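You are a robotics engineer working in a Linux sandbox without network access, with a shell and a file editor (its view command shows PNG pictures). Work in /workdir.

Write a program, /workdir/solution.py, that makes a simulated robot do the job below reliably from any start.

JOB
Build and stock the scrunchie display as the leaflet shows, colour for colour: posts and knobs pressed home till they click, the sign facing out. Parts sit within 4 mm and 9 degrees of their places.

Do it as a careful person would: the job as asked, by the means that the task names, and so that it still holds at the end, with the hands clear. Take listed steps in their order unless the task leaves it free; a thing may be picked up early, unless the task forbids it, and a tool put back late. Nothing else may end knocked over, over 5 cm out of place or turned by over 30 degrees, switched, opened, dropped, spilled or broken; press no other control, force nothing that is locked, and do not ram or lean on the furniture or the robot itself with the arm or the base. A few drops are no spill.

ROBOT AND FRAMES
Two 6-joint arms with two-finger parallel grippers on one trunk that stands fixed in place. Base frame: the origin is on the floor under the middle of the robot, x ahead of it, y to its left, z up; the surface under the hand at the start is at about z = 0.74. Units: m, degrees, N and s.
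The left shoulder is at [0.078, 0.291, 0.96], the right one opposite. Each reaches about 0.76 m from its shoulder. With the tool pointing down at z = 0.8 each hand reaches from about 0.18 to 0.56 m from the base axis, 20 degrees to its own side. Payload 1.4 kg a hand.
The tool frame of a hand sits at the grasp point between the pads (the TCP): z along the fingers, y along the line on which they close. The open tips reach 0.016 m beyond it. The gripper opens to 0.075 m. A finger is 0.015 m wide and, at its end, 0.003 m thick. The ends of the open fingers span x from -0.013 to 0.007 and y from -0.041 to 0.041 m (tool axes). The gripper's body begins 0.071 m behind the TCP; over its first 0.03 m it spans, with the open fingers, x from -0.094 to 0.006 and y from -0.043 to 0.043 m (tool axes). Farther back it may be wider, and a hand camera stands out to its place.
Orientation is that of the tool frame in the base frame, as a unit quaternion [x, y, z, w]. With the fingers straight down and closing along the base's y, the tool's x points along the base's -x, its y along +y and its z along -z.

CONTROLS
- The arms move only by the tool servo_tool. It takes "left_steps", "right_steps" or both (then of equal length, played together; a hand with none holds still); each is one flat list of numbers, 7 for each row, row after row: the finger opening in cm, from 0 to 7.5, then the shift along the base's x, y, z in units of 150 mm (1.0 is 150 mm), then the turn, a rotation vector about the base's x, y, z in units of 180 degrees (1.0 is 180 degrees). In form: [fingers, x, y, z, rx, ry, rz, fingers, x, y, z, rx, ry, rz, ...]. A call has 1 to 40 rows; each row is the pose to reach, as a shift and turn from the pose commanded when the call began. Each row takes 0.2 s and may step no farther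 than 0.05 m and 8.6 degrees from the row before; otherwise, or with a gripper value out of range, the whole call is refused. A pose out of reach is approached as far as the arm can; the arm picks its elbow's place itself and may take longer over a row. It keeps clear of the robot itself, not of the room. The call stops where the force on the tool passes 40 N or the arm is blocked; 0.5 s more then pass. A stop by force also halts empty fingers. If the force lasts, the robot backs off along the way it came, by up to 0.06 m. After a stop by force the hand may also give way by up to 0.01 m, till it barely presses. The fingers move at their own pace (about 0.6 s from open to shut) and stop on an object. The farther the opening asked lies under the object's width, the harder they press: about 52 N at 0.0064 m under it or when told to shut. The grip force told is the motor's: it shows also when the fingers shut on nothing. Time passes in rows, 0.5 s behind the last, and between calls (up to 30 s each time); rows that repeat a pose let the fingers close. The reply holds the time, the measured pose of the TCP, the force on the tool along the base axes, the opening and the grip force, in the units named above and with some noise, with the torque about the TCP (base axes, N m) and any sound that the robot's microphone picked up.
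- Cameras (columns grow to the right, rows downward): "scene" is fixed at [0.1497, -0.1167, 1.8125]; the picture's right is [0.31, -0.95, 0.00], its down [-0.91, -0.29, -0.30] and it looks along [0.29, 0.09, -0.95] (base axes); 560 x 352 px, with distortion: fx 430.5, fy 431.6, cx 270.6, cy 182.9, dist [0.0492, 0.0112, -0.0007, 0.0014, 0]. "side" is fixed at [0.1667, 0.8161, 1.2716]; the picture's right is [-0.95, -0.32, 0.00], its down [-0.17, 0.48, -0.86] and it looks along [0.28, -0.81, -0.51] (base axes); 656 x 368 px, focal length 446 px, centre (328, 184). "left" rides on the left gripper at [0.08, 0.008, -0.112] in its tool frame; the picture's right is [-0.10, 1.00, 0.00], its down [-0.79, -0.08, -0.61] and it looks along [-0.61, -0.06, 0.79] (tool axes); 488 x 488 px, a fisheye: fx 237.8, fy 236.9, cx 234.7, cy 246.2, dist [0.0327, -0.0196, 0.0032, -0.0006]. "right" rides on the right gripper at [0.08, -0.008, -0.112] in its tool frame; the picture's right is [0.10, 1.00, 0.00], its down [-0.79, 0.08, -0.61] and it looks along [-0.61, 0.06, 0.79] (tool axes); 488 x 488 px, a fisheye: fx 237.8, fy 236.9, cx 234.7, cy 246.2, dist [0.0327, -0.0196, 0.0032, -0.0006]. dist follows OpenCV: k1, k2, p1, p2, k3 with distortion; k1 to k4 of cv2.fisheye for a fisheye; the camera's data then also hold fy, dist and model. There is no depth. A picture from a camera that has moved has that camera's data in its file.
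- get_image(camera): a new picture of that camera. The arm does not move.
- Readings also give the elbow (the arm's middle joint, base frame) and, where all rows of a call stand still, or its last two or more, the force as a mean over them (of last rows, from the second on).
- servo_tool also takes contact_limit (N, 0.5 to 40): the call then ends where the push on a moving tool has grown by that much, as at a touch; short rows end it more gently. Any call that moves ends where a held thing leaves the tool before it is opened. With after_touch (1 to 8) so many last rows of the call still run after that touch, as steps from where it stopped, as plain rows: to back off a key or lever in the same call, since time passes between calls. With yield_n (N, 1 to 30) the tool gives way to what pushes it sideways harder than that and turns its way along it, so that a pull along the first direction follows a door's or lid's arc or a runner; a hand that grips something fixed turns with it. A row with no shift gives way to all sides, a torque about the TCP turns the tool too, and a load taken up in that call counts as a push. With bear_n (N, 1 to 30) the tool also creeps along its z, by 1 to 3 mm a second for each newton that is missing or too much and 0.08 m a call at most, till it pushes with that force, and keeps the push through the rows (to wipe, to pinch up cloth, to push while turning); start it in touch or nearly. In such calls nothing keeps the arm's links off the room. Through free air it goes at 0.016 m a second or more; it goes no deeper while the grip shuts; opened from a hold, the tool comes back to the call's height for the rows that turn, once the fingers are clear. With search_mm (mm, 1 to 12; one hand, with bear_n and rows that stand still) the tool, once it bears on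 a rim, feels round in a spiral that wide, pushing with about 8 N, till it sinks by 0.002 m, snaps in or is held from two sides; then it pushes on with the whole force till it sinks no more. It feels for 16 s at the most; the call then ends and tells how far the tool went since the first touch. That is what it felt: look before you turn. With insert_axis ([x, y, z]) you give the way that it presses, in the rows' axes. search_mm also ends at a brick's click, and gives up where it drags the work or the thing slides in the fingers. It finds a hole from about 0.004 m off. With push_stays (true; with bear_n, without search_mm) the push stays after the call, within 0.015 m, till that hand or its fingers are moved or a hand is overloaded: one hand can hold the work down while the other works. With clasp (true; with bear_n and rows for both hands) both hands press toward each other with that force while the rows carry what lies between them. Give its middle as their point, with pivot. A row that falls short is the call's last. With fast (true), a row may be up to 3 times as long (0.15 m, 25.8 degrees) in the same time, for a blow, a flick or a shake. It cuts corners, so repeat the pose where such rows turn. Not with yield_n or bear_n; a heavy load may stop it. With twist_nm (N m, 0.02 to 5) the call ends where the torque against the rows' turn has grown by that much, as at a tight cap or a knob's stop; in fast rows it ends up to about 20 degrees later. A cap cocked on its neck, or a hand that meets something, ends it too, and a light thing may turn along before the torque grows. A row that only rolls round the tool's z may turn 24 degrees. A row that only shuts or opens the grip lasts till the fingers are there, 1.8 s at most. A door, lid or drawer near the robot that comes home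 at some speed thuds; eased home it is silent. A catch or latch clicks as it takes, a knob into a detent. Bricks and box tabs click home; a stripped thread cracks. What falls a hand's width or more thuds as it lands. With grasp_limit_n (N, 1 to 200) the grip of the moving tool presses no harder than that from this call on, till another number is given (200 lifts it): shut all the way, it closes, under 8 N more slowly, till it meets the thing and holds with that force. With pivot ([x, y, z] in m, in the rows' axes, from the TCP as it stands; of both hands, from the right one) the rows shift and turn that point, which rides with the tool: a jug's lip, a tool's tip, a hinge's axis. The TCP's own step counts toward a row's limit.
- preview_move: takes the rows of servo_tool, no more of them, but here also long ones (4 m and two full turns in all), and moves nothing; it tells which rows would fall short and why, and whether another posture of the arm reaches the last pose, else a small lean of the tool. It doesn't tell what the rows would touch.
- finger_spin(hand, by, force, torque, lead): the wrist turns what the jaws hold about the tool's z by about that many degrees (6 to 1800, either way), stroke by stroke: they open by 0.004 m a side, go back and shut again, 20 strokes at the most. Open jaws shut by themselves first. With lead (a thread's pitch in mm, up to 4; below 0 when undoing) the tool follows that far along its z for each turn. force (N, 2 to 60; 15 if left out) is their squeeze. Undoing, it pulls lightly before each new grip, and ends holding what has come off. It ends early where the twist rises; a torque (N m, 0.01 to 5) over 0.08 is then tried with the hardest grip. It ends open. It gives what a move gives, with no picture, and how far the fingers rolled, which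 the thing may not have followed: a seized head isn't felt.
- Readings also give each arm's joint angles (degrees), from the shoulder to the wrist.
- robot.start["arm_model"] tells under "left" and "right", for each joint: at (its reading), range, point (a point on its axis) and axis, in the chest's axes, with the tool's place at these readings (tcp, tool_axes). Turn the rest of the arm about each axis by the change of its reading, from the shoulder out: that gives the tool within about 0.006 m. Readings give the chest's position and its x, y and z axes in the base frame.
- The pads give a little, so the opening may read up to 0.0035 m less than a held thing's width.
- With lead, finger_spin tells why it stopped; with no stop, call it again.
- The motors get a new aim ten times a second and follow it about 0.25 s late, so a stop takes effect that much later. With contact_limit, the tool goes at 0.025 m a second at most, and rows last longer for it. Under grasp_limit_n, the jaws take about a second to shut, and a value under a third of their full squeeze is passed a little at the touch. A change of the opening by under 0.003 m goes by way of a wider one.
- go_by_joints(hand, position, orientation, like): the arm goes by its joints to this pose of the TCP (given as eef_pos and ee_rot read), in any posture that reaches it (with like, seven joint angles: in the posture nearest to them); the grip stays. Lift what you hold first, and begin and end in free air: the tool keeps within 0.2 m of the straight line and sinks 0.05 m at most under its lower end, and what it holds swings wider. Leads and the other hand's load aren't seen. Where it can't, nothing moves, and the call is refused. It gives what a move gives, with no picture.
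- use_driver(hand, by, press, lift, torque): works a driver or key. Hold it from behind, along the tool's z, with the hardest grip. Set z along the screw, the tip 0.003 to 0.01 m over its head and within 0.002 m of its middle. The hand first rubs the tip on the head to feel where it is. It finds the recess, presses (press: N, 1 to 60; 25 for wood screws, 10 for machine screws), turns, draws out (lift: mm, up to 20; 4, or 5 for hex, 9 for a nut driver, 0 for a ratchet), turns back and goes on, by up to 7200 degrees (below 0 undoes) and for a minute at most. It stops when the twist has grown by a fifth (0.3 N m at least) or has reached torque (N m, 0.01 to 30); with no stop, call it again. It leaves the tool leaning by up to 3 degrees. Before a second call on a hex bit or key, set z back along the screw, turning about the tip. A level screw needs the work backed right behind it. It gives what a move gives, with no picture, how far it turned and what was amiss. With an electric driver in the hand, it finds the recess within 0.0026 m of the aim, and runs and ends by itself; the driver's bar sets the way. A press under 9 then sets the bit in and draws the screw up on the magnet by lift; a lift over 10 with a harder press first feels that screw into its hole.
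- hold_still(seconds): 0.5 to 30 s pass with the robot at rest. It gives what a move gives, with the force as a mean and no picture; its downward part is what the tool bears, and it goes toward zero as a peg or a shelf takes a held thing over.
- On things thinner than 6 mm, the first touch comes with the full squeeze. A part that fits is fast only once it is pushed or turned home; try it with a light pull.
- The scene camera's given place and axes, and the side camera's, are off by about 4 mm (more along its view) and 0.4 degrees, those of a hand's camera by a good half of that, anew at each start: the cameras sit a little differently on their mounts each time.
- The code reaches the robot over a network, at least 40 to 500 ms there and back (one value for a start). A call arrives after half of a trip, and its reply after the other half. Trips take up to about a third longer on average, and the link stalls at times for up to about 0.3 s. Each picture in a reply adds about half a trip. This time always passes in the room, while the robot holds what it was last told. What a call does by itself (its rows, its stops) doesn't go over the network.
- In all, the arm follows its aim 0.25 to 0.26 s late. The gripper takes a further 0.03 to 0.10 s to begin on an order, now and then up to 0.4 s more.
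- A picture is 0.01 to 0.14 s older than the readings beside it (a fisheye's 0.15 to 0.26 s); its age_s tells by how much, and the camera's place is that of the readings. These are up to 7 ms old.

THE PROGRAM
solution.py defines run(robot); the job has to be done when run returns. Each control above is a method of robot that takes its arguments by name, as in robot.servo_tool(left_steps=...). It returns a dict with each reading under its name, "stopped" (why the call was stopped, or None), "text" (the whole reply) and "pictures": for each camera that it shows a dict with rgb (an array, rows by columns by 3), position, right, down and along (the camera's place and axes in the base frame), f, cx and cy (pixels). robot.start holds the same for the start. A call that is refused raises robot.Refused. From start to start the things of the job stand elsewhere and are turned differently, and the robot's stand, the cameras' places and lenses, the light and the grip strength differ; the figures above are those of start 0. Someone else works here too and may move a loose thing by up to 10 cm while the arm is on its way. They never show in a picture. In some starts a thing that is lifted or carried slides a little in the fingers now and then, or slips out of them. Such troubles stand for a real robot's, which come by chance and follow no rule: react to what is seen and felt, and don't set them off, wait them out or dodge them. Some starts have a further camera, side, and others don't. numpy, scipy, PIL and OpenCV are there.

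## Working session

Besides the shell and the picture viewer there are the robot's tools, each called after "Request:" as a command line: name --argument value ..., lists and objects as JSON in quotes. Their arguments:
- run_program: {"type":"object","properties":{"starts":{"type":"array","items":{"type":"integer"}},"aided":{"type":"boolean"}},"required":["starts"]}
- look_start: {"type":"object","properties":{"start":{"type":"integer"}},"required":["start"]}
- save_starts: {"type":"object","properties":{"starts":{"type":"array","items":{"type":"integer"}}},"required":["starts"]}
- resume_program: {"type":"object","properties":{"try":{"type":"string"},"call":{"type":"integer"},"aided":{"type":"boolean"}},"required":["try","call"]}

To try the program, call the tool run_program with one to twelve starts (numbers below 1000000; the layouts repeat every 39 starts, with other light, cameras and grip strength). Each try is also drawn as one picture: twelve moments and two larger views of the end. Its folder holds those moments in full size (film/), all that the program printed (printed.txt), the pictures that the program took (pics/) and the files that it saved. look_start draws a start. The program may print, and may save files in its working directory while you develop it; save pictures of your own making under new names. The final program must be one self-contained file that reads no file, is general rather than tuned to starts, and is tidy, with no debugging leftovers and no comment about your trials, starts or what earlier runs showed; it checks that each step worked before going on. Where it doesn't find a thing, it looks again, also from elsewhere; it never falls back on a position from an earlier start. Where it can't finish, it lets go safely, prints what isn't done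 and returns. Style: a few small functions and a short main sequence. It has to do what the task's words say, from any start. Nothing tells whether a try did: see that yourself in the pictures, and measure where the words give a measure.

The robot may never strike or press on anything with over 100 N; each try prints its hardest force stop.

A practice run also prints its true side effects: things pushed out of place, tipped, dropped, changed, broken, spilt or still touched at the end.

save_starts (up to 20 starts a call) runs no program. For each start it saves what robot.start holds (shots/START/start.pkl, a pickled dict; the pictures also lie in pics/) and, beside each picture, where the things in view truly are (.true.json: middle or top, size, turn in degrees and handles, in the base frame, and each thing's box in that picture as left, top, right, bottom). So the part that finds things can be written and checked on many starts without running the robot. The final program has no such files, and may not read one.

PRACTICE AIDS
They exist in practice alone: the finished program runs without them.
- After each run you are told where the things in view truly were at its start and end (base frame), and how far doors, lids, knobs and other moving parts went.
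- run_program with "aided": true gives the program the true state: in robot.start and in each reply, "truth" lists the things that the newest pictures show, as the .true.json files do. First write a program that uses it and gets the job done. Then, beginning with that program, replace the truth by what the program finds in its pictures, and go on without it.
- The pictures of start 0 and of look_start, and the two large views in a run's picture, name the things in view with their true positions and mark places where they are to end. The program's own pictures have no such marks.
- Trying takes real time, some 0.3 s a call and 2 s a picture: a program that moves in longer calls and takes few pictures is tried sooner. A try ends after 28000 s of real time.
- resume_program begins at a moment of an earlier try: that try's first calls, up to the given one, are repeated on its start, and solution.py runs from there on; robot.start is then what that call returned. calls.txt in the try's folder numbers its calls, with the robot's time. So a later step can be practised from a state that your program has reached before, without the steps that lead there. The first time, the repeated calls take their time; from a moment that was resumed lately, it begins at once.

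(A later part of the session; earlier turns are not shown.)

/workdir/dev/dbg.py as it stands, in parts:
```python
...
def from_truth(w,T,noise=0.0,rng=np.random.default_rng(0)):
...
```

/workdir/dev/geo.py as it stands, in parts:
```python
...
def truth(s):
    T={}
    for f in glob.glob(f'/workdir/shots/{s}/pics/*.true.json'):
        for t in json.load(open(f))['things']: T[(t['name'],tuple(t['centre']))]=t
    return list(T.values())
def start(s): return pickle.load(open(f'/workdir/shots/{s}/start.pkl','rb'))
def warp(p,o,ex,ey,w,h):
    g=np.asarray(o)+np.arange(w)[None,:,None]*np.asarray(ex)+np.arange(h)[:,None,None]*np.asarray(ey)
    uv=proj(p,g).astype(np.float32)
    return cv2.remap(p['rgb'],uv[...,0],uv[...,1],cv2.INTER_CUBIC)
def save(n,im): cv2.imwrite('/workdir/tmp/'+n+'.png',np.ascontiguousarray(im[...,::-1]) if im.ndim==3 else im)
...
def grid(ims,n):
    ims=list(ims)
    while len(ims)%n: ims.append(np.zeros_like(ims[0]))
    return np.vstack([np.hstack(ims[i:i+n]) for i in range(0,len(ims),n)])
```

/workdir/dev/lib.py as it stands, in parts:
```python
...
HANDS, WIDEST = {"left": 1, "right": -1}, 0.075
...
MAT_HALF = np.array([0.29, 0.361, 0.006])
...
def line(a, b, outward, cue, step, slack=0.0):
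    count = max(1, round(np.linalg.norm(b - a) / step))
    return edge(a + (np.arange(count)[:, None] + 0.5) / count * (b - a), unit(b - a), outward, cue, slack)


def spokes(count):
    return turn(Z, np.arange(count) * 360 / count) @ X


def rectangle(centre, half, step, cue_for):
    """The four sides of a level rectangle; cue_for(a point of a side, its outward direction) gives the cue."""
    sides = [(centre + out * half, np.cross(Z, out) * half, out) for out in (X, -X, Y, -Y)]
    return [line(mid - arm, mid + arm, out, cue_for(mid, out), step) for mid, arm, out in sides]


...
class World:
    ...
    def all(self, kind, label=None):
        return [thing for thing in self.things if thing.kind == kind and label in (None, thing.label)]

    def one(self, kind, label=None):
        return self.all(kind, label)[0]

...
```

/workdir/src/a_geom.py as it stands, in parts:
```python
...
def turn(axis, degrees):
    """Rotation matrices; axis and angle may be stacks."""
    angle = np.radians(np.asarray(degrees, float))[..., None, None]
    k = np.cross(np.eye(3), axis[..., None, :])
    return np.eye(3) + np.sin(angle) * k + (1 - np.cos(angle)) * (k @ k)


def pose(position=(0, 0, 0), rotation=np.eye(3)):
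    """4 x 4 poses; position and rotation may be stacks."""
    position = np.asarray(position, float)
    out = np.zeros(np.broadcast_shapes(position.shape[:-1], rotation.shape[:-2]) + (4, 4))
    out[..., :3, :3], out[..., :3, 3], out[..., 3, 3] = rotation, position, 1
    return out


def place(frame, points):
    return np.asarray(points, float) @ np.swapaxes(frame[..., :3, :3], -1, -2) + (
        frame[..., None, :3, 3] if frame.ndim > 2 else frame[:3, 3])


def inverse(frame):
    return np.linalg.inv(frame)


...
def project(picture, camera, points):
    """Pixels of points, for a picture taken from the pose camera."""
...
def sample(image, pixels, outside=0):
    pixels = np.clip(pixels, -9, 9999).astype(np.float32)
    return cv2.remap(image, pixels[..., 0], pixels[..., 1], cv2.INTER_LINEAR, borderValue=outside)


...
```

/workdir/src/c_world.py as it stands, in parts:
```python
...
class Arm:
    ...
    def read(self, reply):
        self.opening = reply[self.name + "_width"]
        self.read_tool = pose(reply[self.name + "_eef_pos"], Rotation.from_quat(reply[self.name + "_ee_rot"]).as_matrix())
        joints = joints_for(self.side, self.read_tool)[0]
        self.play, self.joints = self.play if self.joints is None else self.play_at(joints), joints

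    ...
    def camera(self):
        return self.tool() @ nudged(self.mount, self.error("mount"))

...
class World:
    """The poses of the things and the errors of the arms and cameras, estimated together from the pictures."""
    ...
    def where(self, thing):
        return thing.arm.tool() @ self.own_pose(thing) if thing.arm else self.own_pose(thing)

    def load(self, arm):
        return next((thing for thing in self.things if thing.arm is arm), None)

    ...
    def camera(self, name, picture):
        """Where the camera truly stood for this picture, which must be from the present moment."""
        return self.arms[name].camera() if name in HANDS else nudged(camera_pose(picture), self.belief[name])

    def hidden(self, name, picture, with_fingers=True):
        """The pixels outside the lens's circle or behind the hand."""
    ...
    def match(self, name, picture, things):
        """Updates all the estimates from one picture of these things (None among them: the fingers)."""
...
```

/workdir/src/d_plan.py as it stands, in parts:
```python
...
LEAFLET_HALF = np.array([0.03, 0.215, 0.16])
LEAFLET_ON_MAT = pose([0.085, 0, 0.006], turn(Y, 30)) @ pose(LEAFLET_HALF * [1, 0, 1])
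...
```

```bash
cd /workdir; cat dev/geo.py dev/dbg.py dev/harness.py dev/ov.py dev/build.py; cat solution.py
```

```text
import numpy as np, cv2, json, glob, pickle
from scipy.spatial.transform import Rotation as Rot
np.set_printoptions(precision=4,suppress=True,linewidth=170)
def camR(p): return np.array([p['right'],p['down'],p['along']],float).T
def proj_cam(p,X):
    X=np.asarray(X,float); x,y,z=X[...,0],X[...,1],X[...,2]
    fy=p.get('fy',p['f']); d=p.get('dist')
    if p.get('model')=='fisheye':
        r=np.hypot(x,y)+1e-12; t=np.arctan2(r,z); t2=t*t
        s=t*(1+t2*(d[0]+t2*(d[1]+t2*(d[2]+t2*d[3]))))/r
        u,v=x*s,y*s
    else:
        u,v=x/z,y/z
        if d is not None:
            r2=u*u+v*v; k=1+r2*(d[0]+r2*(d[1]+r2*d[4]))
            u,v=u*k+2*d[2]*u*v+d[3]*(r2+2*u*u), v*k+d[2]*(r2+2*v*v)+2*d[3]*u*v
    return np.stack([p['f']*u+p['cx'],fy*v+p['cy']],-1)
def proj(p,X): return proj_cam(p,(np.asarray(X,float)-p['position'])@camR(p))
def truth(s):
    T={}
    for f in glob.glob(f'/workdir/shots/{s}/pics/*.true.json'):
        for t in json.load(open(f))['things']: T[(t['name'],tuple(t['centre']))]=t
    return list(T.values())
def start(s): return pickle.load(open(f'/workdir/shots/{s}/start.pkl','rb'))
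def warp(p,o,ex,ey,w,h):
    g=np.asarray(o)+np.arange(w)[None,:,None]*np.asarray(ex)+np.arange(h)[:,None,None]*np.asarray(ey)
    uv=proj(p,g).astype(np.float32)
    return cv2.remap(p['rgb'],uv[...,0],uv[...,1],cv2.INTER_CUBIC)
def save(n,im): cv2.imwrite('/workdir/tmp/'+n+'.png',np.ascontiguousarray(im[...,::-1]) if im.ndim==3 else im)
def loadpic(f):
    p=json.load(open(f[:-4]+'.json'))
    for k in('position','right','down','along'): p[k]=np.array(p[k])
    p['rgb']=cv2.imread(f)[...,::-1].copy(); return p
def grid(ims,n):
    ims=list(ims)
    while len(ims)%n: ims.append(np.zeros_like(ims[0]))
    return np.vstack([np.hstack(ims[i:i+n]) for i in range(0,len(ims),n)])
from lib import *
import geo, pickle, glob, json
def from_truth(w,T,noise=0.0,rng=np.random.default_rng(0)):
    g=lambda n:[t for t in T if t['name']==n]
    sp=np.array(g('short post')[0]['centre']); u=unit((sp-g('name sign')[0]['centre'])*[1,1,0]); R=np.array([[u[1],-u[0],0],u,Z]).T
    nz=lambda:rng.normal(size=3)*[noise,noise,0]
    w.add('mat',pose(sp*[1,1,0]+R@[-0.025,-0.039,0.746]+nz(),R),spread(max(noise,0.001),0,0.5))
    t=g('display plinth')[0]; w.add('plinth',pose(t['centre']+nz(),turn(Z,t['yaw'])),spread(max(noise,0.001),0,1.5))
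    w.add('rack',pose(sp*[1,1,0]+[0,0,0.762]+nz(),R@turn(Z,-90)),spread(max(noise,0.001),0,1.5))
    for t in T:
        c=np.array(t['centre'])+nz(); n=t['name']; s=spread(max(noise,0.001))
        if 'scrunchie' in n: w.add('ring',pose(c),s,n.split()[0])
        if n=='post knob': w.add('knob',pose(c),s)
        if n=='name sign': w.add('sign',pose(c,R@turn(Z,-90)),spread(max(noise,0.001),0,1.5))
        if n.endswith(' post'): w.add('post',pose([c[0],c[1],0.772]),s,n.split()[0])
def overlay(w,name,pic,things,z=2):
    im=cv2.resize(pic['rgb'],None,fx=z,fy=z,interpolation=cv2.INTER_CUBIC); mask=w.hidden(name,pic)
    for t in things:
        px,n,cues,floor,_=w.edge_terms(name,pic,t); d,s,clear=find_edges(pic,w.hidden(name,pic,bool(t)),px,n,cues,4)
        ok=(s*np.exp(-0.5*(d/floor[:,None])**2)).sum(1)>0.15
        for u,o,c in zip(px,ok,clear):
            if abs(u).max()<2000: cv2.circle(im,(int((u[0]+.5)*z*8-4),int((u[1]+.5)*z*8-4)),9,(0,255,0) if o else (255,0,0) if c else (0,0,255),-1,cv2.LINE_AA,3)
    return im
class Replay:
    def __init__(s,d,st):
        s.start=geo.start(st); s.log=pickle.load(open(d+'/log.pkl','rb')); s.fs=sorted(glob.glob(d+'/pics/*.png')); s.fs=[f for f in s.fs if '/000_' not in f]; s.k=0
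    def events(s):
        for n,k,o in s.log:
            if n=='get_image': o=dict(o,pictures={k['camera']:geo.loadpic(s.fs[s.k])}); s.k+=1
            s.o=o; yield n,k,o
    def __getattr__(s,n): return lambda **k:s.o
def fmt(tw): return str(np.round(tw[:3]*1000,1))+str(np.round(np.degrees(tw[3:]),2))
"""dev wrappers: log calls, snapshots and overlays"""
import pickle, time, os, copy, cv2, numpy as np
import lib, dbg
from lib import *
np.set_printoptions(precision=4,suppress=True,linewidth=200)
LOG=[]; STATE={'n':0,'truth':None,'t0':time.time()}
class Spy:
    Refused=None
    def __init__(s,robot,verbose=False): s.r=robot; s.start=robot.start; s.Refused=robot.Refused; s.verbose=verbose; STATE['truth']=robot.start.get('truth')
    def __getattr__(s,n):
        def f(**k):
            o=getattr(s.r,n)(**k); STATE['n']+=1
            if o.get('truth'): STATE['truth']=o['truth']
            LOG.append((n,k,{a:b for a,b in o.items() if a!='pictures'}))
            if s.verbose and (o.get('stopped') or 'heard' in o.get('text','') or any(x in k for x in('bear_n','contact_limit'))): print('  call',STATE['n'],[l for l in o['text'].split('\n') if any(x in l for x in('heard','stopped','went'))],o.get('left_mean force' if 'left_steps' in k else 'right_mean force'))
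            return o
        return f
def snapshot(w,name,pic,things):
    r,w.robot=w.robot,None; rd=w.reading; w.reading={a:b for a,b in rd.items() if a not in('pictures','arm_model')}
    os.makedirs('snap',exist_ok=True); pickle.dump((w,name,pic,things,STATE['truth']),open(f'snap/{STATE["n"]:03d}_{name}.pkl','wb')); w.robot=r; w.reading=rd
_match=World.match
def match(w,name,pic,things,*a,**k):
    snapshot(w,name,pic,things); out=_match(w,name,pic,things,*a,**k)
    os.makedirs('ov',exist_ok=True); cv2.imwrite(f'ov/{STATE["n"]:03d}_{name}.jpg',dbg.overlay(w,name,pic,things)[:,:,::-1]); return out
def install(): World.match=match
def near(w,t):
    T=STATE['truth']; T=T['things'] if isinstance(T,dict) else T
    f=solid(t,w.where(t))[0]; key={'ring':'scrunchie','post':str(t.label)+' post','knob':'knob','sign':'sign','plinth':'plinth'}[t.kind]
    c=[x for x in T if key in x['name']]
    if not c: return 'not in truth'
    x=min(c,key=lambda x:np.linalg.norm(x['centre']-f[:3,3]))
    return f"{t.kind} {t.label} est-true {np.round((f[:3,3]-x['centre'])*1000,1)} true {x['centre']} tilt true {x['tilt']} est {np.degrees(np.arccos(min(1,f[2,2]))):.1f} sup {t.support:.2f}"
def finish(): pickle.dump(LOG,open('log.pkl','wb')); print('calls',STATE['n'],'real',round(time.time()-STATE['t0']))
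import sys; sys.path.insert(0,'/workdir/dev')
from geo import *
d=sys.argv[1]; a,b=int(sys.argv[2]),int(sys.argv[3]); full=len(sys.argv)>4
fs=[f for f in sorted(glob.glob(f'/workdir/runs/{d}*/ov/*.jpg')) if a<=int(f.split('/')[-1][:3])<=b and 'scene' not in f]
ims=[]
for f in fs:
    im=cv2.imread(f)[...,::-1]; im=(cv2.resize(im[:760],None,fx=0.65,fy=0.65,interpolation=cv2.INTER_AREA) if full else im[190:690,220:720]).copy()
    cv2.putText(im,f.split('/')[-1][:-4],(5,20),0,0.7,(255,255,0),2); ims.append(im)
save('a',grid(ims,min(len(ims),3 if full else 4)))
import glob
def source(): return ''.join(open(f).read() for f in sorted(glob.glob('/workdir/src/?_*.py')))
if __name__=='__main__': open('/workdir/dev/lib.py','w').write(source())
import sys; sys.path.insert(0,'/workdir/dev')
from harness import *
import geo, traceback
def run(robot):
    w=World(Spy(robot,1)); out=[]; rng=np.random.default_rng(1)
    def pic(name):
        w.call('hold_still',seconds=0.5); o=w.call('get_image',camera=name)
        out.append((name,o['pictures'][name],{a:b for a,b in w.reading.items() if a not in('pictures','truth')},dict(w.play),o.get('truth')))
    try:
        st=[s for s in range(39) if all(any(t['name']==u['name'] and np.allclose(t['centre'],u['centre'],atol=0.003) for u in geo.truth(s)) for t in robot.start['truth'] if 'knob' not in t['name'])]
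        dbg.from_truth(w,geo.truth(st[0])); pl=w.where(w.one('plinth'))[:3,3]
        hand='right' if st[0]==3 else 'left'; park(w,'left' if hand=='right' else 'right')
        while len(out)<24:
            T=pose(pl*[1,1,0]+rng.uniform([-0.12,-0.2,0.83],[0.12,0.2,0.95]),tool_rotation(rng.uniform(-140,140),rng.uniform(-10,50)))
            j,sp=w.joints_for(hand,T[None])
            if sp[0]<5 or gaps(w,hand,j,0.075).min()<0.025: continue
            cam=T@w.mount[hand]; v=unit(place(inverse(cam),pl))
            if v[2]<0.8 or v[1]>0.15: continue
            travel(w,hand,T); pic(hand); print(dbg.fmt(twist_between(T,w.tool(hand))),file=open('miss.txt','a'))
    except Exception: traceback.print_exc(file=sys.stdout)
    pickle.dump((robot.start,out),open('survey.pkl','wb')); finish()
```

```bash
cd /workdir; cat runs/008_start22/solution.py; ls runs; ls runs/008_start22; ls shots/0 shots/0/pics; cat dev/t14.py
```

```text
import sys; sys.path.insert(0,'/workdir/dev')
from harness import *
import geo, traceback
SPINS=np.arange(-180,180,10.)
def best(w,hand,frame,g,tilt,rise,opening):
    tools=frame@pose(g,tool_rotation(SPINS,tilt)); c=stroke_cost(w,hand,tools,rise,opening); k=c.argmin(); print('spin',SPINS[k],c[k].round(2)); return tools[k]
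def grab(w,hand,t,g,tilt,opening,force,rise=0.05):
    tool=best(w,hand,w.where(t),g,tilt,rise,opening); G=inverse(w.where(t))@tool
    w.grip[hand]=0.075; travel(w,hand,shifted(tool,rise*Z)); w.belief.loosen(t,spread(0.003)); look(w,hand,t); print(near(w,t))
    w.grip[hand]=opening; tool=w.where(t)@G
    glide(w,hand,shifted(tool,0.02*Z)); arrive(w,hand,shifted(tool,0.02*Z)); glide(w,hand,tool); arrive(w,hand,tool,0.0015); print('at grasp',dbg.fmt(twist_between(tool,w.tool(hand))))
    w.belief.loosen(t,spread(0.002)); look(w,hand,t); print(near(w,t))
    o=set_grip(w,hand,0,grasp_limit_n=force); print('closed',o[hand+'_width'],o[hand+'_finger_force'],o[hand+'_ft_force'])
    f=inverse(w.tool(hand))@w.where(t); print('in hand',f[:3,3]); f[1,3]=0
    w.put(t,f,np.r_[0.002,0.0007,0.002,np.radians([0.7,3,0.7])],hand)
    o=glide(w,hand,shifted(w.tool(hand),0.04*Z),step=0.008); print('lifted',o[hand+'_width'],o[hand+'_finger_force'],o[hand+'_ft_force'],o['stopped'])
    look(w,hand,t); print(near(w,t))
def over(w,hand,t,goal,rise):
    tools=goal()@pose(0*Z,turn(Z,SPINS))@inverse(w.own_pose(t)); c=stroke_cost(w,hand,tools,rise+0.02,w.opening(hand)+0.01); k=c.argmin(); print('spin',SPINS[k],c[k].round(2))
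    aim=lambda h:shifted(goal()@pose(0*Z,turn(Z,SPINS[k]))@inverse(w.own_pose(t)),h*Z)
    travel(w,hand,aim(rise+0.02)); look(w,hand,t); print(near(w,t))
    glide(w,hand,aim(rise)); arrive(w,hand,aim(rise)); look(w,hand,t); print(near(w,t)); arrive(w,hand,aim(rise)); print('miss',dbg.fmt(twist_between(aim(rise),w.tool(hand))))
    return aim
def let_go(w,hand,t,goal,rise):
    set_grip(w,hand,min(0.075,w.opening(hand)+0.015)); w.put(t,goal,spread(0.0005,0.003)); t.fitted=True
    glide(w,hand,shifted(w.tool(hand),rise*Z)); look(w,hand,t); print('after',near(w,t))

def sign_job(w,cock,x,tilt,force):
    hand='right'; sign=w.one('sign'); pl=w.one('plinth'); pivot=pose(0.0225*Z); C=pivot@pose(0*Z,turn(X,cock))@inverse(pivot)
    G=pose([x,0,0.02],turn(Z,180)@tool_rotation(0,tilt)); tool=lambda:w.where(sign)@C@G
    w.grip[hand]=0.04; travel(w,hand,shifted(tool(),0.04*Z)); w.belief.loosen(sign,spread(0.003,0,1)); look(w,hand,sign); print(near(w,sign))
    glide(w,hand,tool()); arrive(w,hand,tool()); print('at grasp',dbg.fmt(twist_between(tool(),w.tool(hand)))); look(w,hand,sign); print(near(w,sign))
    o=set_grip(w,hand,0,grasp_limit_n=force); print('closed',o[hand+'_width'],o[hand+'_finger_force'],o[hand+'_ft_force'])
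    look(w,hand); print(near(w,sign))
    f=inverse(w.tool(hand))@w.where(sign)@C; f[1,3]=0
    w.put(sign,f,np.r_[0.003,0.0007,0.003,np.radians([1,4,1])],hand)
    o=glide(w,hand,shifted(w.tool(hand),0.035*Z),step=0.005); print('lifted',o[hand+'_width'],o[hand+'_finger_force'],o[hand+'_ft_force'],o['stopped'])
    o=set_grip(w,hand,0,grasp_limit_n=30); print('closed',o[hand+'_width'],o[hand+'_finger_force'],o[hand+'_ft_force'])
    look(w,hand,sign); print(near(w,sign))
    aim=lambda h:w.where(pl)@pose([0,SLOT_Y,0.014+0.0225+h])@inverse(w.own_pose(sign))
    travel(w,hand,aim(0.03)); look(w,hand,sign); print(near(w,sign))
    glide(w,hand,aim(0.005)); arrive(w,hand,aim(0.005)); look(w,hand,sign); print(near(w,sign)); arrive(w,hand,aim(0.005)); print('miss',dbg.fmt(twist_between(aim(0.005),w.tool(hand))))
    stay(w,hand,3,bear_n=8,search_mm=4,insert_axis=[0,0,-1]); print('pressed',dbg.fmt(twist_between(aim(0),w.tool(hand))))
    look(w,hand,sign); print(near(w,sign))
    let_go(w,hand,sign,w.where(sign),0.05)
def run(robot):
    install(); w=World(Spy(robot,2)); dbg.from_truth(w,geo.truth(22),0.003)
    try:
        P=robot.start['pictures']; mat,pl=w.one('mat'),w.one('plinth')
        w.match('scene',P['scene'],[mat,pl]); park(w,'left'); hand='right'
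        w.match(hand,P[hand],[None,mat,pl])
        for p,y,t in(([0.42,-0.15,0.9],10,10),([0.45,0.0,0.88],60,20)):
            travel(w,hand,pose(p,tool_rotation(y,t))); look(w,hand,w.one('rack'))
        sign_job(w,9,0.03,50,10)
        post=w.one('post','tall'); grab(w,hand,post,0.055*Z,45,0.04,200)
        goal=lambda:w.where(pl)@pose([HOLE_X['tall'],HOLE_Y,PLINTH_HALF[2]])
        aim=over(w,hand,post,goal,TENON+0.005)
        stay(w,hand,3,bear_n=20,search_mm=4,insert_axis=[0,0,-1]); print('pressed',dbg.fmt(twist_between(aim(0),w.tool(hand))))
        let_go(w,hand,post,goal(),0.06)
        knob=max(w.all('knob'),key=lambda t:w.where(t)[1,3]); grab(w,hand,knob,0.006*Z,20,0.05,200)
        goal=lambda:w.where(pl)@pose([HOLE_X['tall'],HOLE_Y,PLINTH_HALF[2]+0.093-PEG+KNOB_HALF])
        aim=over(w,hand,knob,goal,PEG+0.005)
        stay(w,hand,3,bear_n=20,search_mm=4,insert_axis=[0,0,-1]); print('pressed',dbg.fmt(twist_between(aim(0),w.tool(hand))))
        look(w,hand,knob); print(near(w,knob))
        let_go(w,hand,knob,goal(),0.06)
    except Exception: traceback.print_exc(file=sys.stdout)
    finish()
003_start28
004_start28
005_start7
006_start28
007_start22
008_start22
009_start39
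009_start40
009_start41
009_start42
010_start40
010_start42
calls.txt
film
film.png
log.pkl
ov
pics
printed.txt
snap
solution.py
shots/0:
pics
start.pkl

shots/0/pics:
000_left.json
000_left.png
000_left.true.json
000_right.json
000_right.png
000_right.true.json
000_scene.json
000_scene.png
000_scene.true.json
000_side.json
000_side.png
000_side.true.json
from dbg import *
import sys
for d in sorted(glob.glob('../runs/009*'))+sorted(glob.glob('../runs/010*')):
    st,out=pickle.load(open(d+'/survey.pkl','rb')); s=int(d.split('start')[1])%39
    class F: start=st
    w=World(F); from_truth(w,geo.truth(s),0.004); mat,pl=w.one('mat'),w.one('plinth'); print(s); inn=[]
    for k,(name,pic,rd,play,T) in enumerate(out):
        if name=='scene': w.match(name,pic,[mat,pl]); continue
        arm=w.arms[name]; arm.read(rd); arm.play=play[name]
        w.belief.restart((name,'wobble'),spread(0.0007,0.0007,0.15,0.15)); a=inverse(w.where(pl))@arm.tool(); w.match(name,pic,[None,mat,pl])
        tw=twist_between(a,inverse(w.where(pl))@arm.tool()); inn.append((np.linalg.norm(tw[:3])*1000,np.degrees(np.linalg.norm(tw[3:])),pl.support))
    print(np.array(inn).T.round(1)); print('  base',fmt(arm.error('base')),'zero',np.degrees(arm.error('zero')).round(1),'sag',np.degrees(arm.error('sag')).round(1),'bl',np.degrees(arm.error('backlash')).round(2),'tool',fmt(arm.error('tool')))
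    T=arm.tool(); print('  inv',fmt(twist_between(T,arm.tools_at(arm.joints_for(T)[0]))))
for s in range(40):
    class F: start=geo.start(s)
    for name in HANDS:
        w=World(F); from_truth(w,geo.truth(s),0.004); mat,pl=w.one('mat'),w.one('plinth'); pic=F.start['pictures'][name]
        parts,sup,clear=w.match(name,pic,[None,mat,pl]); n=len(parts[0][0])
        r=(round(sup[:n].mean(),2),round(mat.support,2),round(pl.support,2))
        if min(r)<0.55: print(s,name,r)
```

View /workdir/start0/pics/000_scene.png

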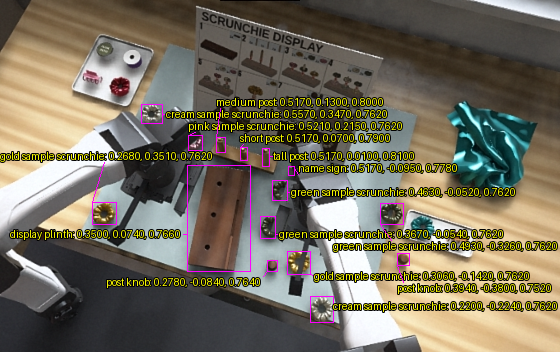

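```bash
cd /workdir/dev; export OMP_NUM_THREADS=1 OPENBLAS_NUM_THREADS=1; python build.py; cat > t20.py <<'E'
from dbg import *
ims=[]
for d in sorted(glob.glob('../runs/009*')):
    st,out=pickle.load(open(d+'/survey.pkl','rb'))
    print(d,[o[0] for o in out])
    for name,pic,*_ in out:
        if name=='scene':
            ims.append(geo.warp(pic,[0.8,0.65,0.762],[0,-0.0015,0],[-0.0015,0,0],860,470)); break
geo.save('a',geo.grid(ims,2))
E
python t20.py
```

```text
../runs/009_start39 ['scene', 'left', 'left', 'left', 'right', 'right', 'right']
../runs/009_start40 ['scene', 'left', 'left', 'left', 'right']
../runs/009_start41 ['scene', 'left', 'left', 'left', 'right', 'right', 'right']
../runs/009_start42 ['scene', 'left', 'left', 'left', 'right', 'right', 'right']
```

View /workdir/tmp/a.png

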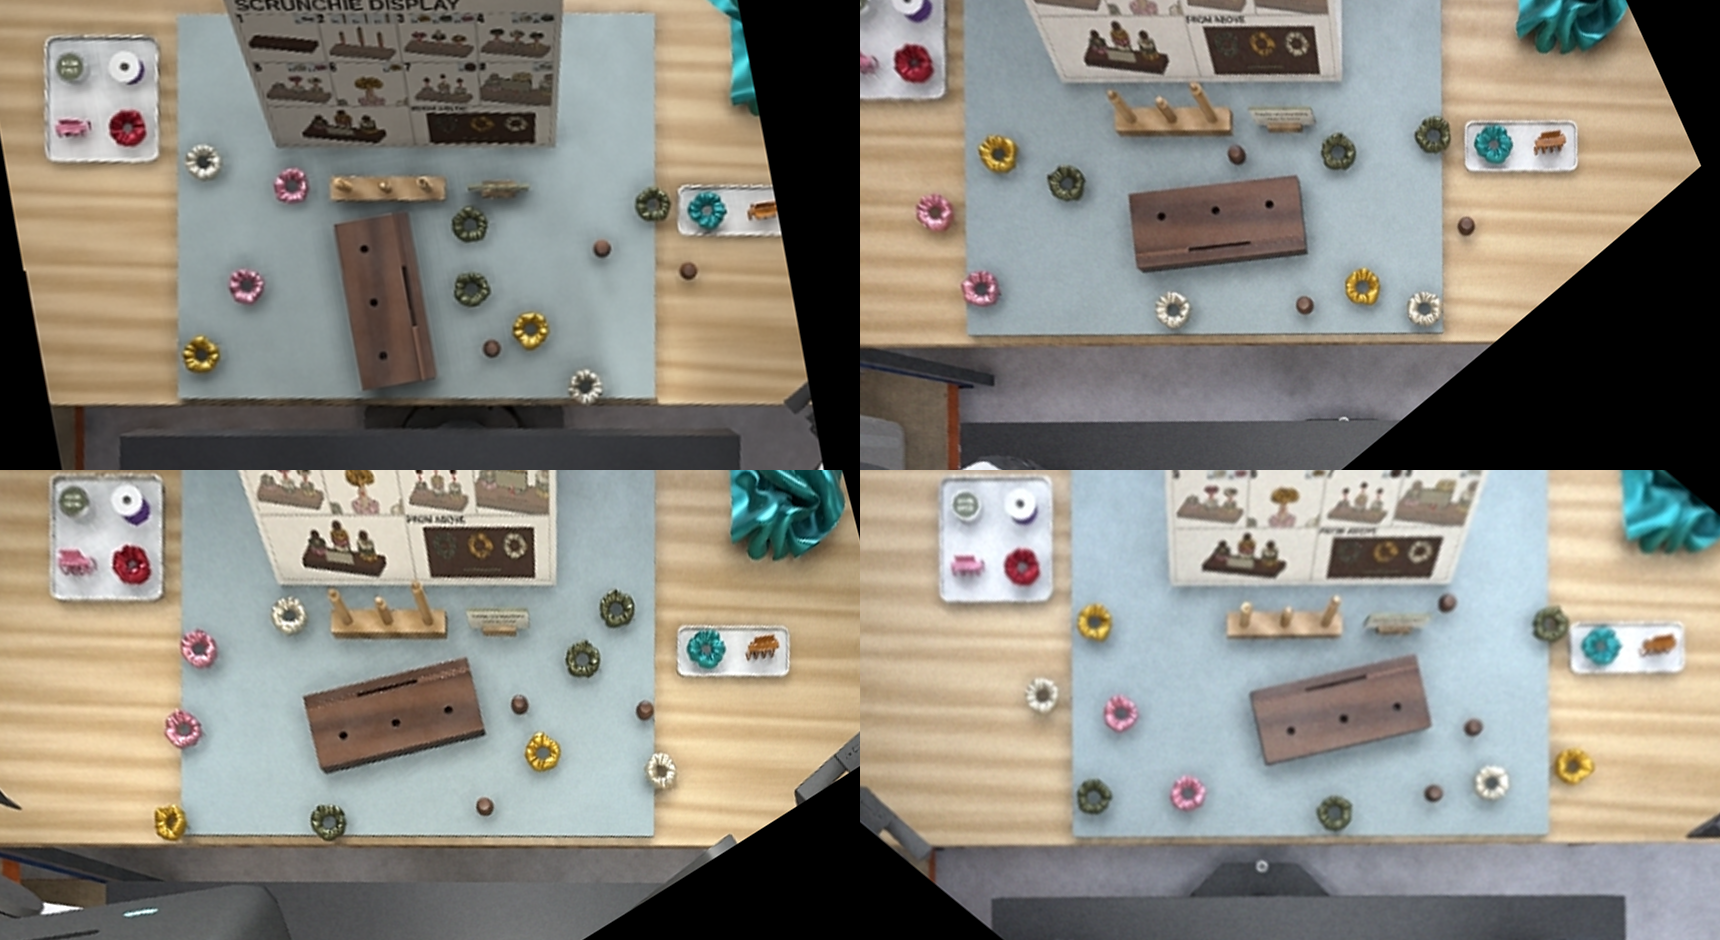

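```bash
cd /workdir/dev; export OMP_NUM_THREADS=1 OPENBLAS_NUM_THREADS=1; cat > t21.py <<'E'
# cache: for every saved picture, the world after a truth-seeded match
from dbg import *
out=[]
def add(s,tag,st,name,pic,rd=None,play=None):
    class F: start=st
    w=World(F); T=geo.truth(s%39); from_truth(w,T,0.0); mat,pl=w.one('mat'),w.one('plinth')
    if rd and name in HANDS: w.arms[name].read(rd); w.arms[name].play=play[name]
    w.match(name,pic,([None] if name in HANDS else [])+[mat,pl]); w.robot=None
    out.append((s,tag,name,pic,w))
for s in range(40):
    st=geo.start(s)
    for name in('scene','left','right'): add(s,'start',st,name,st['pictures'][name])
for d in sorted(glob.glob('../runs/009*')):
    st,o=pickle.load(open(d+'/survey.pkl','rb')); s=int(d.split('start')[1])
    for name,pic,rd,play,T in o: add(s,'survey',st,name,pic,rd,play)
pickle.dump(out,open('../tmp/views.pkl','wb')); print(len(out))
E
time python t21.py
cat > t22.py <<'E'
from dbg import *
import matplotlib; matplotlib.use('Agg'); import matplotlib.pyplot as plt
V=pickle.load(open('../tmp/views.pkl','rb'))
rows=[]
for s,tag,name,pic,w in V:
    cam=w.camera(name,pic); L=np.log(pic['rgb'].astype(np.float32)+12); hid=w.hidden(name,pic)
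    m=w.where(w.one('mat')); g=np.stack(np.meshgrid(np.linspace(-.28,.05,30),np.linspace(-.35,.35,50),[0.006]),-1).reshape(-1,3)
    px=project(pic,cam,place(m,g))[None]; ok=sample(hid,px,1)[0]==0; c=sample(L,px)[0][ok]
    wm=c[:,0]-c[:,2]; c=c[(wm<np.percentile(wm,50))]; c=c[c.mean(1)>np.median(c.mean(1))]; ref=np.median(c,0)
    def add(lbl,pts):
        px=project(pic,cam,pts)[None]
        if sample(hid,px,1).max()>0: return
        v=sample(L,px)[0]; rows.append((lbl,name,s,v.mean(0)-ref,ref))
    for t in w.things:
        f=w.where(t)
        if t.kind=='ring': add(t.label,place(f,np.vstack([spokes(24)*r+0.005*Z for r in(0.015,0.018,0.021)])))
        if t.kind=='knob': add('knob',place(f,np.vstack([spokes(8)*r for r in(0.003,0.008)])))
        if t.kind=='plinth': add('plinth',place(f,[[x,-0.012,0.014] for x in np.linspace(-.1,.1,20)]))
    for sd in(1,-1): add('table',place(m,[[x,sd*0.40,-0.006] for x in np.linspace(-.25,-.2,20)]))
col=dict(pink='magenta',gold='orange',cream='gray',green='green',teal='cyan',red='red',knob='black',plinth='brown',table='y')
fig,ax=plt.subplots(2,2,figsize=(16,12))
for i,grp in enumerate((('scene',),('left','right'))):
    for lbl,name,s,d,ref in rows:
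        if name in grp:
            ax[i,0].plot(d[0]-d[2],d[1]-(d[0]+d[2])/2,'.',c=col[lbl],ms=4); ax[i,1].plot(d[0]-d[2],d.mean(),'.',c=col[lbl],ms=4)
plt.tight_layout(); plt.savefig('../tmp/a.png',dpi=80)
E
python t22.py
```

```text
146
real	0m15.393s
user	0m13.456s
sys	0m1.474s
Traceback (most recent call last):
  File "/workdir/dev/t22.py", line 2, in <module>
    import matplotlib; matplotlib.use('Agg'); import matplotlib.pyplot as plt
    ^^^^^^^^^^^^^^^^^
ModuleNotFoundError: No module named 'matplotlib'
```

View /workdir/tmp/a.png

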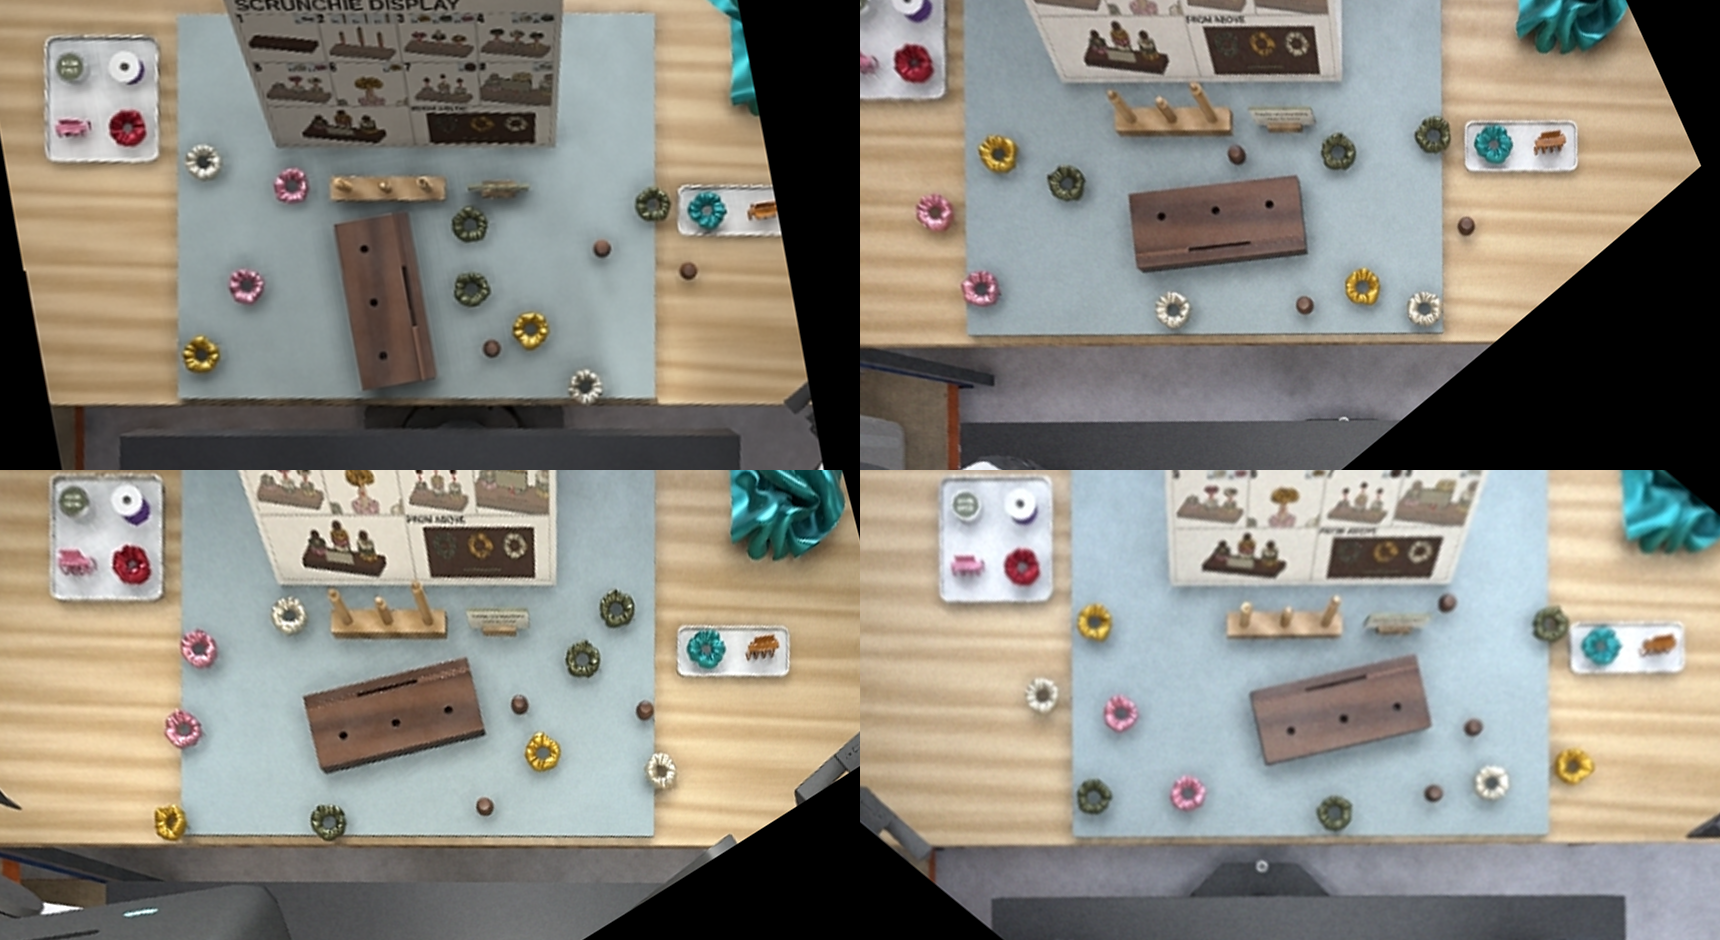

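```bash
cd /workdir/dev; export OMP_NUM_THREADS=1 OPENBLAS_NUM_THREADS=1; cat >> geo.py <<'E'
COL=dict(pink=(255,0,255),gold=(255,160,0),cream=(130,130,130),green=(0,160,0),teal=(0,200,220),red=(255,0,0),knob=(0,0,0),plinth=(140,70,20),table=(200,200,0),none=(0,0,255))
def scatter(pts,xr,yr,size=(600,420)):
    im=np.full((size[1],size[0],3),255,np.uint8); f=lambda x,y:(int((x-xr[0])/(xr[1]-xr[0])*size[0]),int((yr[1]-y)/(yr[1]-yr[0])*size[1]))
    for r,k in((xr,0),(yr,1)):
        st=10**np.floor(np.log10((r[1]-r[0])/2)); st*=2 if (r[1]-r[0])/st>12 else 1
        for v in np.arange(np.ceil(r[0]/st)*st,r[1],st):
            a,b=(f(v,yr[0]),f(v,yr[1])) if k==0 else (f(xr[0],v),f(xr[1],v)); cv2.line(im,a,b,(225,225,225)); cv2.putText(im,f'{v:.2g}',(a[0]+2,a[1]-3),0,0.38,(0,0,0))
    for x,y,l in pts: cv2.circle(im,f(x,y),2,COL[l],-1)
    cv2.rectangle(im,(0,0),(size[0]-1,size[1]-1),(0,0,0)); return im
E
sed -i '/matplotlib/d; /^col=/,$d' t22.py; cat >> t22.py <<'E'
ims=[]
for grp in (('scene',),('left','right')):
    ims.append(geo.scatter([(d[0]-d[2],d[1]-(d[0]+d[2])/2,l) for l,n,s,d,r in rows if n in grp],(-1.5,2),(-0.8,0.7)))
    ims.append(geo.scatter([(d[0]-d[2],d.mean(),l) for l,n,s,d,r in rows if n in grp],(-1.5,2),(-1.5,0.5)))
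geo.save('a',geo.grid(ims,2))
R=np.array([r[4] for r in rows if r[1]=='scene']); print(np.percentile(np.exp(R)-12,[0,10,50,90,100],axis=0),np.percentile(R[:,0]-R[:,2],[0,10,50,90,100]))
R=np.array([r[4] for r in rows if r[1]!='scene']); print(np.percentile(np.exp(R)-12,[0,10,50,90,100],axis=0),np.percentile(R[:,0]-R[:,2],[0,10,50,90,100]))
E
python t22.py
```

```text
[[112.9773 122.2671 127.3679]
 [150.9818 167.3423 170.1242]
 [180.2797 200.0269 206.7704]
 [206.947  218.1491 227.5851]
 [212.0781 232.8974 242.1169]] [-0.2329 -0.2027 -0.1214 -0.0431  0.0284]
[[146.3498 159.78   167.0162]
 [159.9075 177.8532 180.4814]
 [183.4023 198.9348 208.2177]
 [208.5953 227.953  235.9203]
 [254.736  255.0001 255.0001]] [-0.2679 -0.2144 -0.1068 -0.0323  0.0185]
```

View /workdir/tmp/a.png

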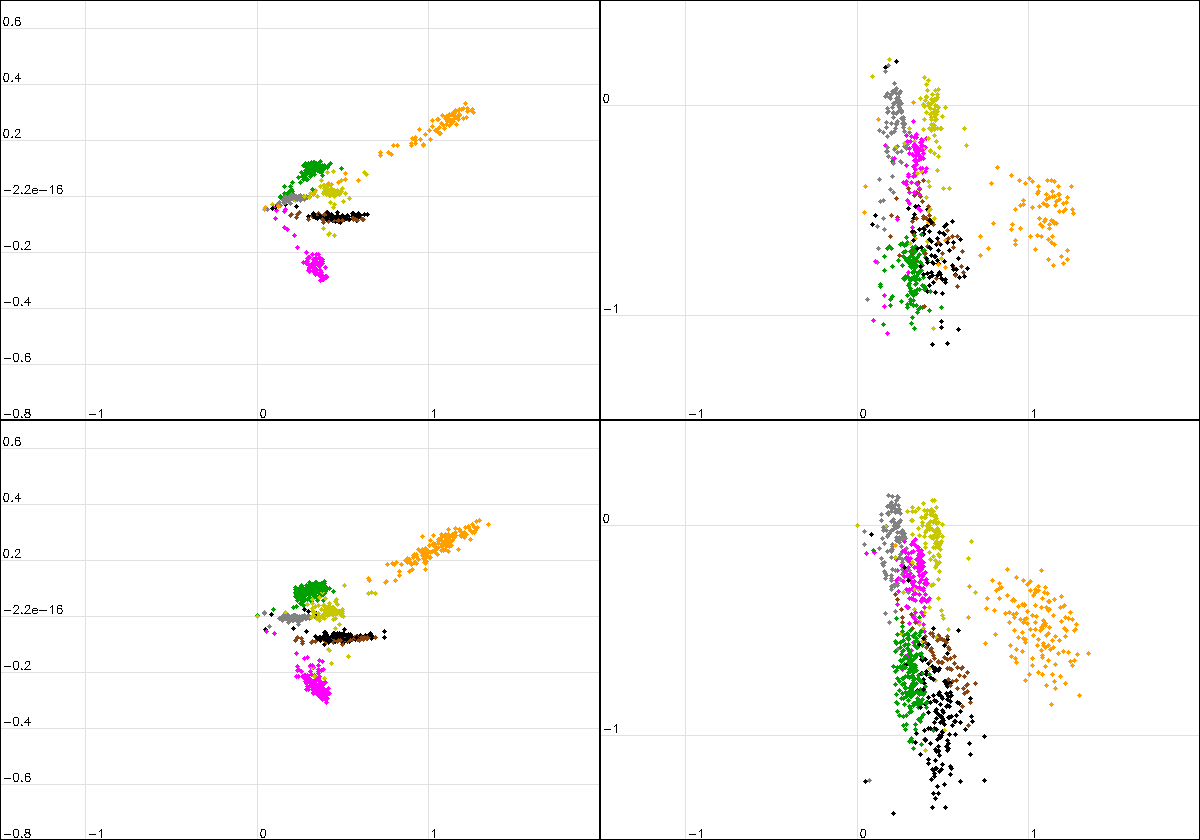

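```bash
cd /workdir; export OMP_NUM_THREADS=1 OPENBLAS_NUM_THREADS=1; cat > src/c2_find.py <<'E'


# ---------------------------------------------------------------- finding things

# Colours as warmth, greenness and brightness (logarithms), counted from the mat's colour in the same picture.
TINT = np.array([[1, 0, -1], [-0.5, 1, -0.5], [1 / 3, 1 / 3, 1 / 3]], np.float32)
RING_TINTS = {"pink": (0.34, -0.24, -0.22), "gold": (1.05, 0.24, -0.48), "green": (0.32, 0.1, -0.75),
              "cream": (0.21, -0.01, -0.08), "teal": (-1.0, 0.4, -0.6), "red": (1.1, -0.7, -0.9)}
WALNUT, BEECH, TABLE = (0.48, -0.075, -0.8), (0.55, 0.02, -0.15), (0.42, 0.02, -0.1)
CELL = 0.002


def ramp(values, low, high):
    return np.clip((values - low) / (high - low), 0, 1)


def unlike(tints, tint):
    """Distance between colours; about 1 is the spread of one material under changing light."""
    return np.linalg.norm((tints - np.float32(tint)) / np.float32([0.1 + 0.15 * abs(tint[0]), 0.04 + 0.15 * abs(tint[1]), 0.3]), axis=-1)


class PlanView:
    """A picture redrawn as seen from above, for what lies at the given height."""

    def __init__(self, world, name, picture, height, centre=(0.5, 0), half=(0.42, 0.75)):
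        self.world, self.camera = world, world.camera(name, picture)
        axes = [np.arange(mid - reach, mid + reach, CELL) for mid, reach in zip(centre, half)]
        self.points = np.stack(np.meshgrid(*axes, [height], indexing="ij"), -1)[:, :, 0]
        hidden, tints = world.hidden(name, picture), np.log(picture["rgb"].astype(np.float32) + 12) @ TINT.T
        if world.all("mat"):
            mat = world.where(world.one("mat"))
            page = (np.indices((6, 6)).reshape(2, -1).T / 2.5 - 1) * LEAFLET_HALF[1:]
            page = project(picture, self.camera, place(mat @ LEAFLET_ON_MAT, np.c_[np.full(36, -LEAFLET_HALF[0]), page]))
            cv2.fillConvexPoly(hidden, cv2.convexHull(page.round().astype(np.int32)), 1)
            spots = np.stack(np.meshgrid(np.linspace(-1, 0.25, 60), np.linspace(-1, 1, 120), [1]), -1)[:, :, 0]
            pixels = project(picture, self.camera, place(mat, spots * MAT_HALF))
            seen = sample(tints, pixels)[sample(hidden, pixels, 1) == 0]
            seen = seen[seen[:, 0] <= np.median(seen[:, 0])]
            tints -= np.median(seen[seen[:, 2] >= np.median(seen[:, 2])], 0)
        pixels = project(picture, self.camera, self.points)
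        self.tints, self.shows = sample(tints, pixels), np.float32(sample(hidden, pixels, 1) == 0)

    def at(self, image, points):
        return sample(image, (points[None, :, 1::-1] - self.points[0, 0, 1::-1]) / CELL)[0]

    def best_pose(self, score, patches, yaws):
        """Where, and how well, a pattern of weighted rectangles (centre, half sizes, weight) fits a score."""
        reach = max(np.linalg.norm(np.abs(centre) + half) for centre, half, _ in patches) // CELL + 1
        cells = np.stack(np.meshgrid(*[np.arange(-reach, reach + 1) * CELL] * 2, indexing="ij"), -1)
        fits = []
        for yaw in yaws:
            local = cells @ turn(Z, yaw)[:2, :2]
            inside = [np.all(abs(local - centre) < half, -1) for centre, half, _ in patches]
            kernel = sum(patch[2] * mask / mask.sum() for patch, mask in zip(patches, inside))
            fit = cv2.filter2D((score - 0.5) * self.shows, -1, np.float32(kernel), borderType=cv2.BORDER_CONSTANT)
            fits.append((fit.max(), yaw, self.points.reshape(-1, 3)[fit.argmax()]))
        fit, yaw, point = max(fits, key=lambda entry: entry[0])
        return pose(point, turn(Z, yaw)), fit

    def around(self, image, radius, count=24):
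        """For every cell, the values on a circle round it."""
        return np.stack([cv2.warpAffine(image, np.float32([[1, 0, -y], [0, 1, -x]]), image.shape[1::-1])
                         for x, y, _ in spokes(count) * radius / CELL])

    def peaks(self, score, least, apart):
        top = (score > least) & (score >= cv2.dilate(score, np.ones((int(apart / CELL) | 1,) * 2)))
        return list(zip(*np.nonzero(top)))

    def on_mat(self):
        return np.all(abs(place(inverse(self.world.where(self.world.one("mat"))), self.points))[..., :2] < MAT_HALF[:2], -1)

    def bare(self):
        """How much each cell looks like the bare mat or table, in light or in shade."""
        lit = self.tints * np.float32([1, 1, 0.6])
        return ramp(np.where(self.on_mat(), unlike(lit, (0, 0, -0.1)), unlike(lit, TABLE)), 2.0, 1.2).astype(np.float32)


def find_rings(view):
    """Scrunchies show by pleats all the way round, with bare ground about them."""
    down, across = (cv2.Sobel(view.tints[..., 2], -1, *order, scale=1 / 8) for order in ((0, 1), (1, 0)))
    slopes = view.around(np.dstack([down, across]), 0.0175, 36)
    tangents = np.float32(np.cross(Z, spokes(36))[:, :2])
    pleats = abs(np.einsum("kijc,kc->kij", slopes, tangents)).reshape(6, 6, *down.shape).mean(1)
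    pleats = cv2.GaussianBlur(np.sort(pleats, 0)[:3].mean(0), (0, 0), 1.0)
    return pleats
E
cd dev; sed -i 's/?_\*.py/*_*.py/' build.py; mv ../src/c2_find.py ../src/d2_find.py; mv ../src/d_plan.py ../src/d1_plan.py; python build.py; cat > t23.py <<'E'
from dbg import *
import time
V=pickle.load(open('../tmp/views.pkl','rb')); ims=[]
for s,tag,name,pic,w in V:
    if (s,tag,name) not in((42,'survey','scene'),(27,'start','left'),(5,'start','right')): continue
    t=time.time(); v=PlanView(w,name,pic,0.764); p=find_rings(v); b=v.bare(); print(time.time()-t)
    rgb=sample(pic['rgb'],project(pic,v.camera,v.points))
    ims+=[rgb[::-1,::-1],np.dstack([np.clip(x*255,0,255) for x in(p*20*v.shows,p*20*v.shows,b*v.shows*0.7)]).astype(np.uint8)[::-1,::-1]]
geo.save('a',geo.grid(ims,2))
E
python t23.py
```

```text
0.4040720462799072
0.2781355381011963
0.2585909366607666
```

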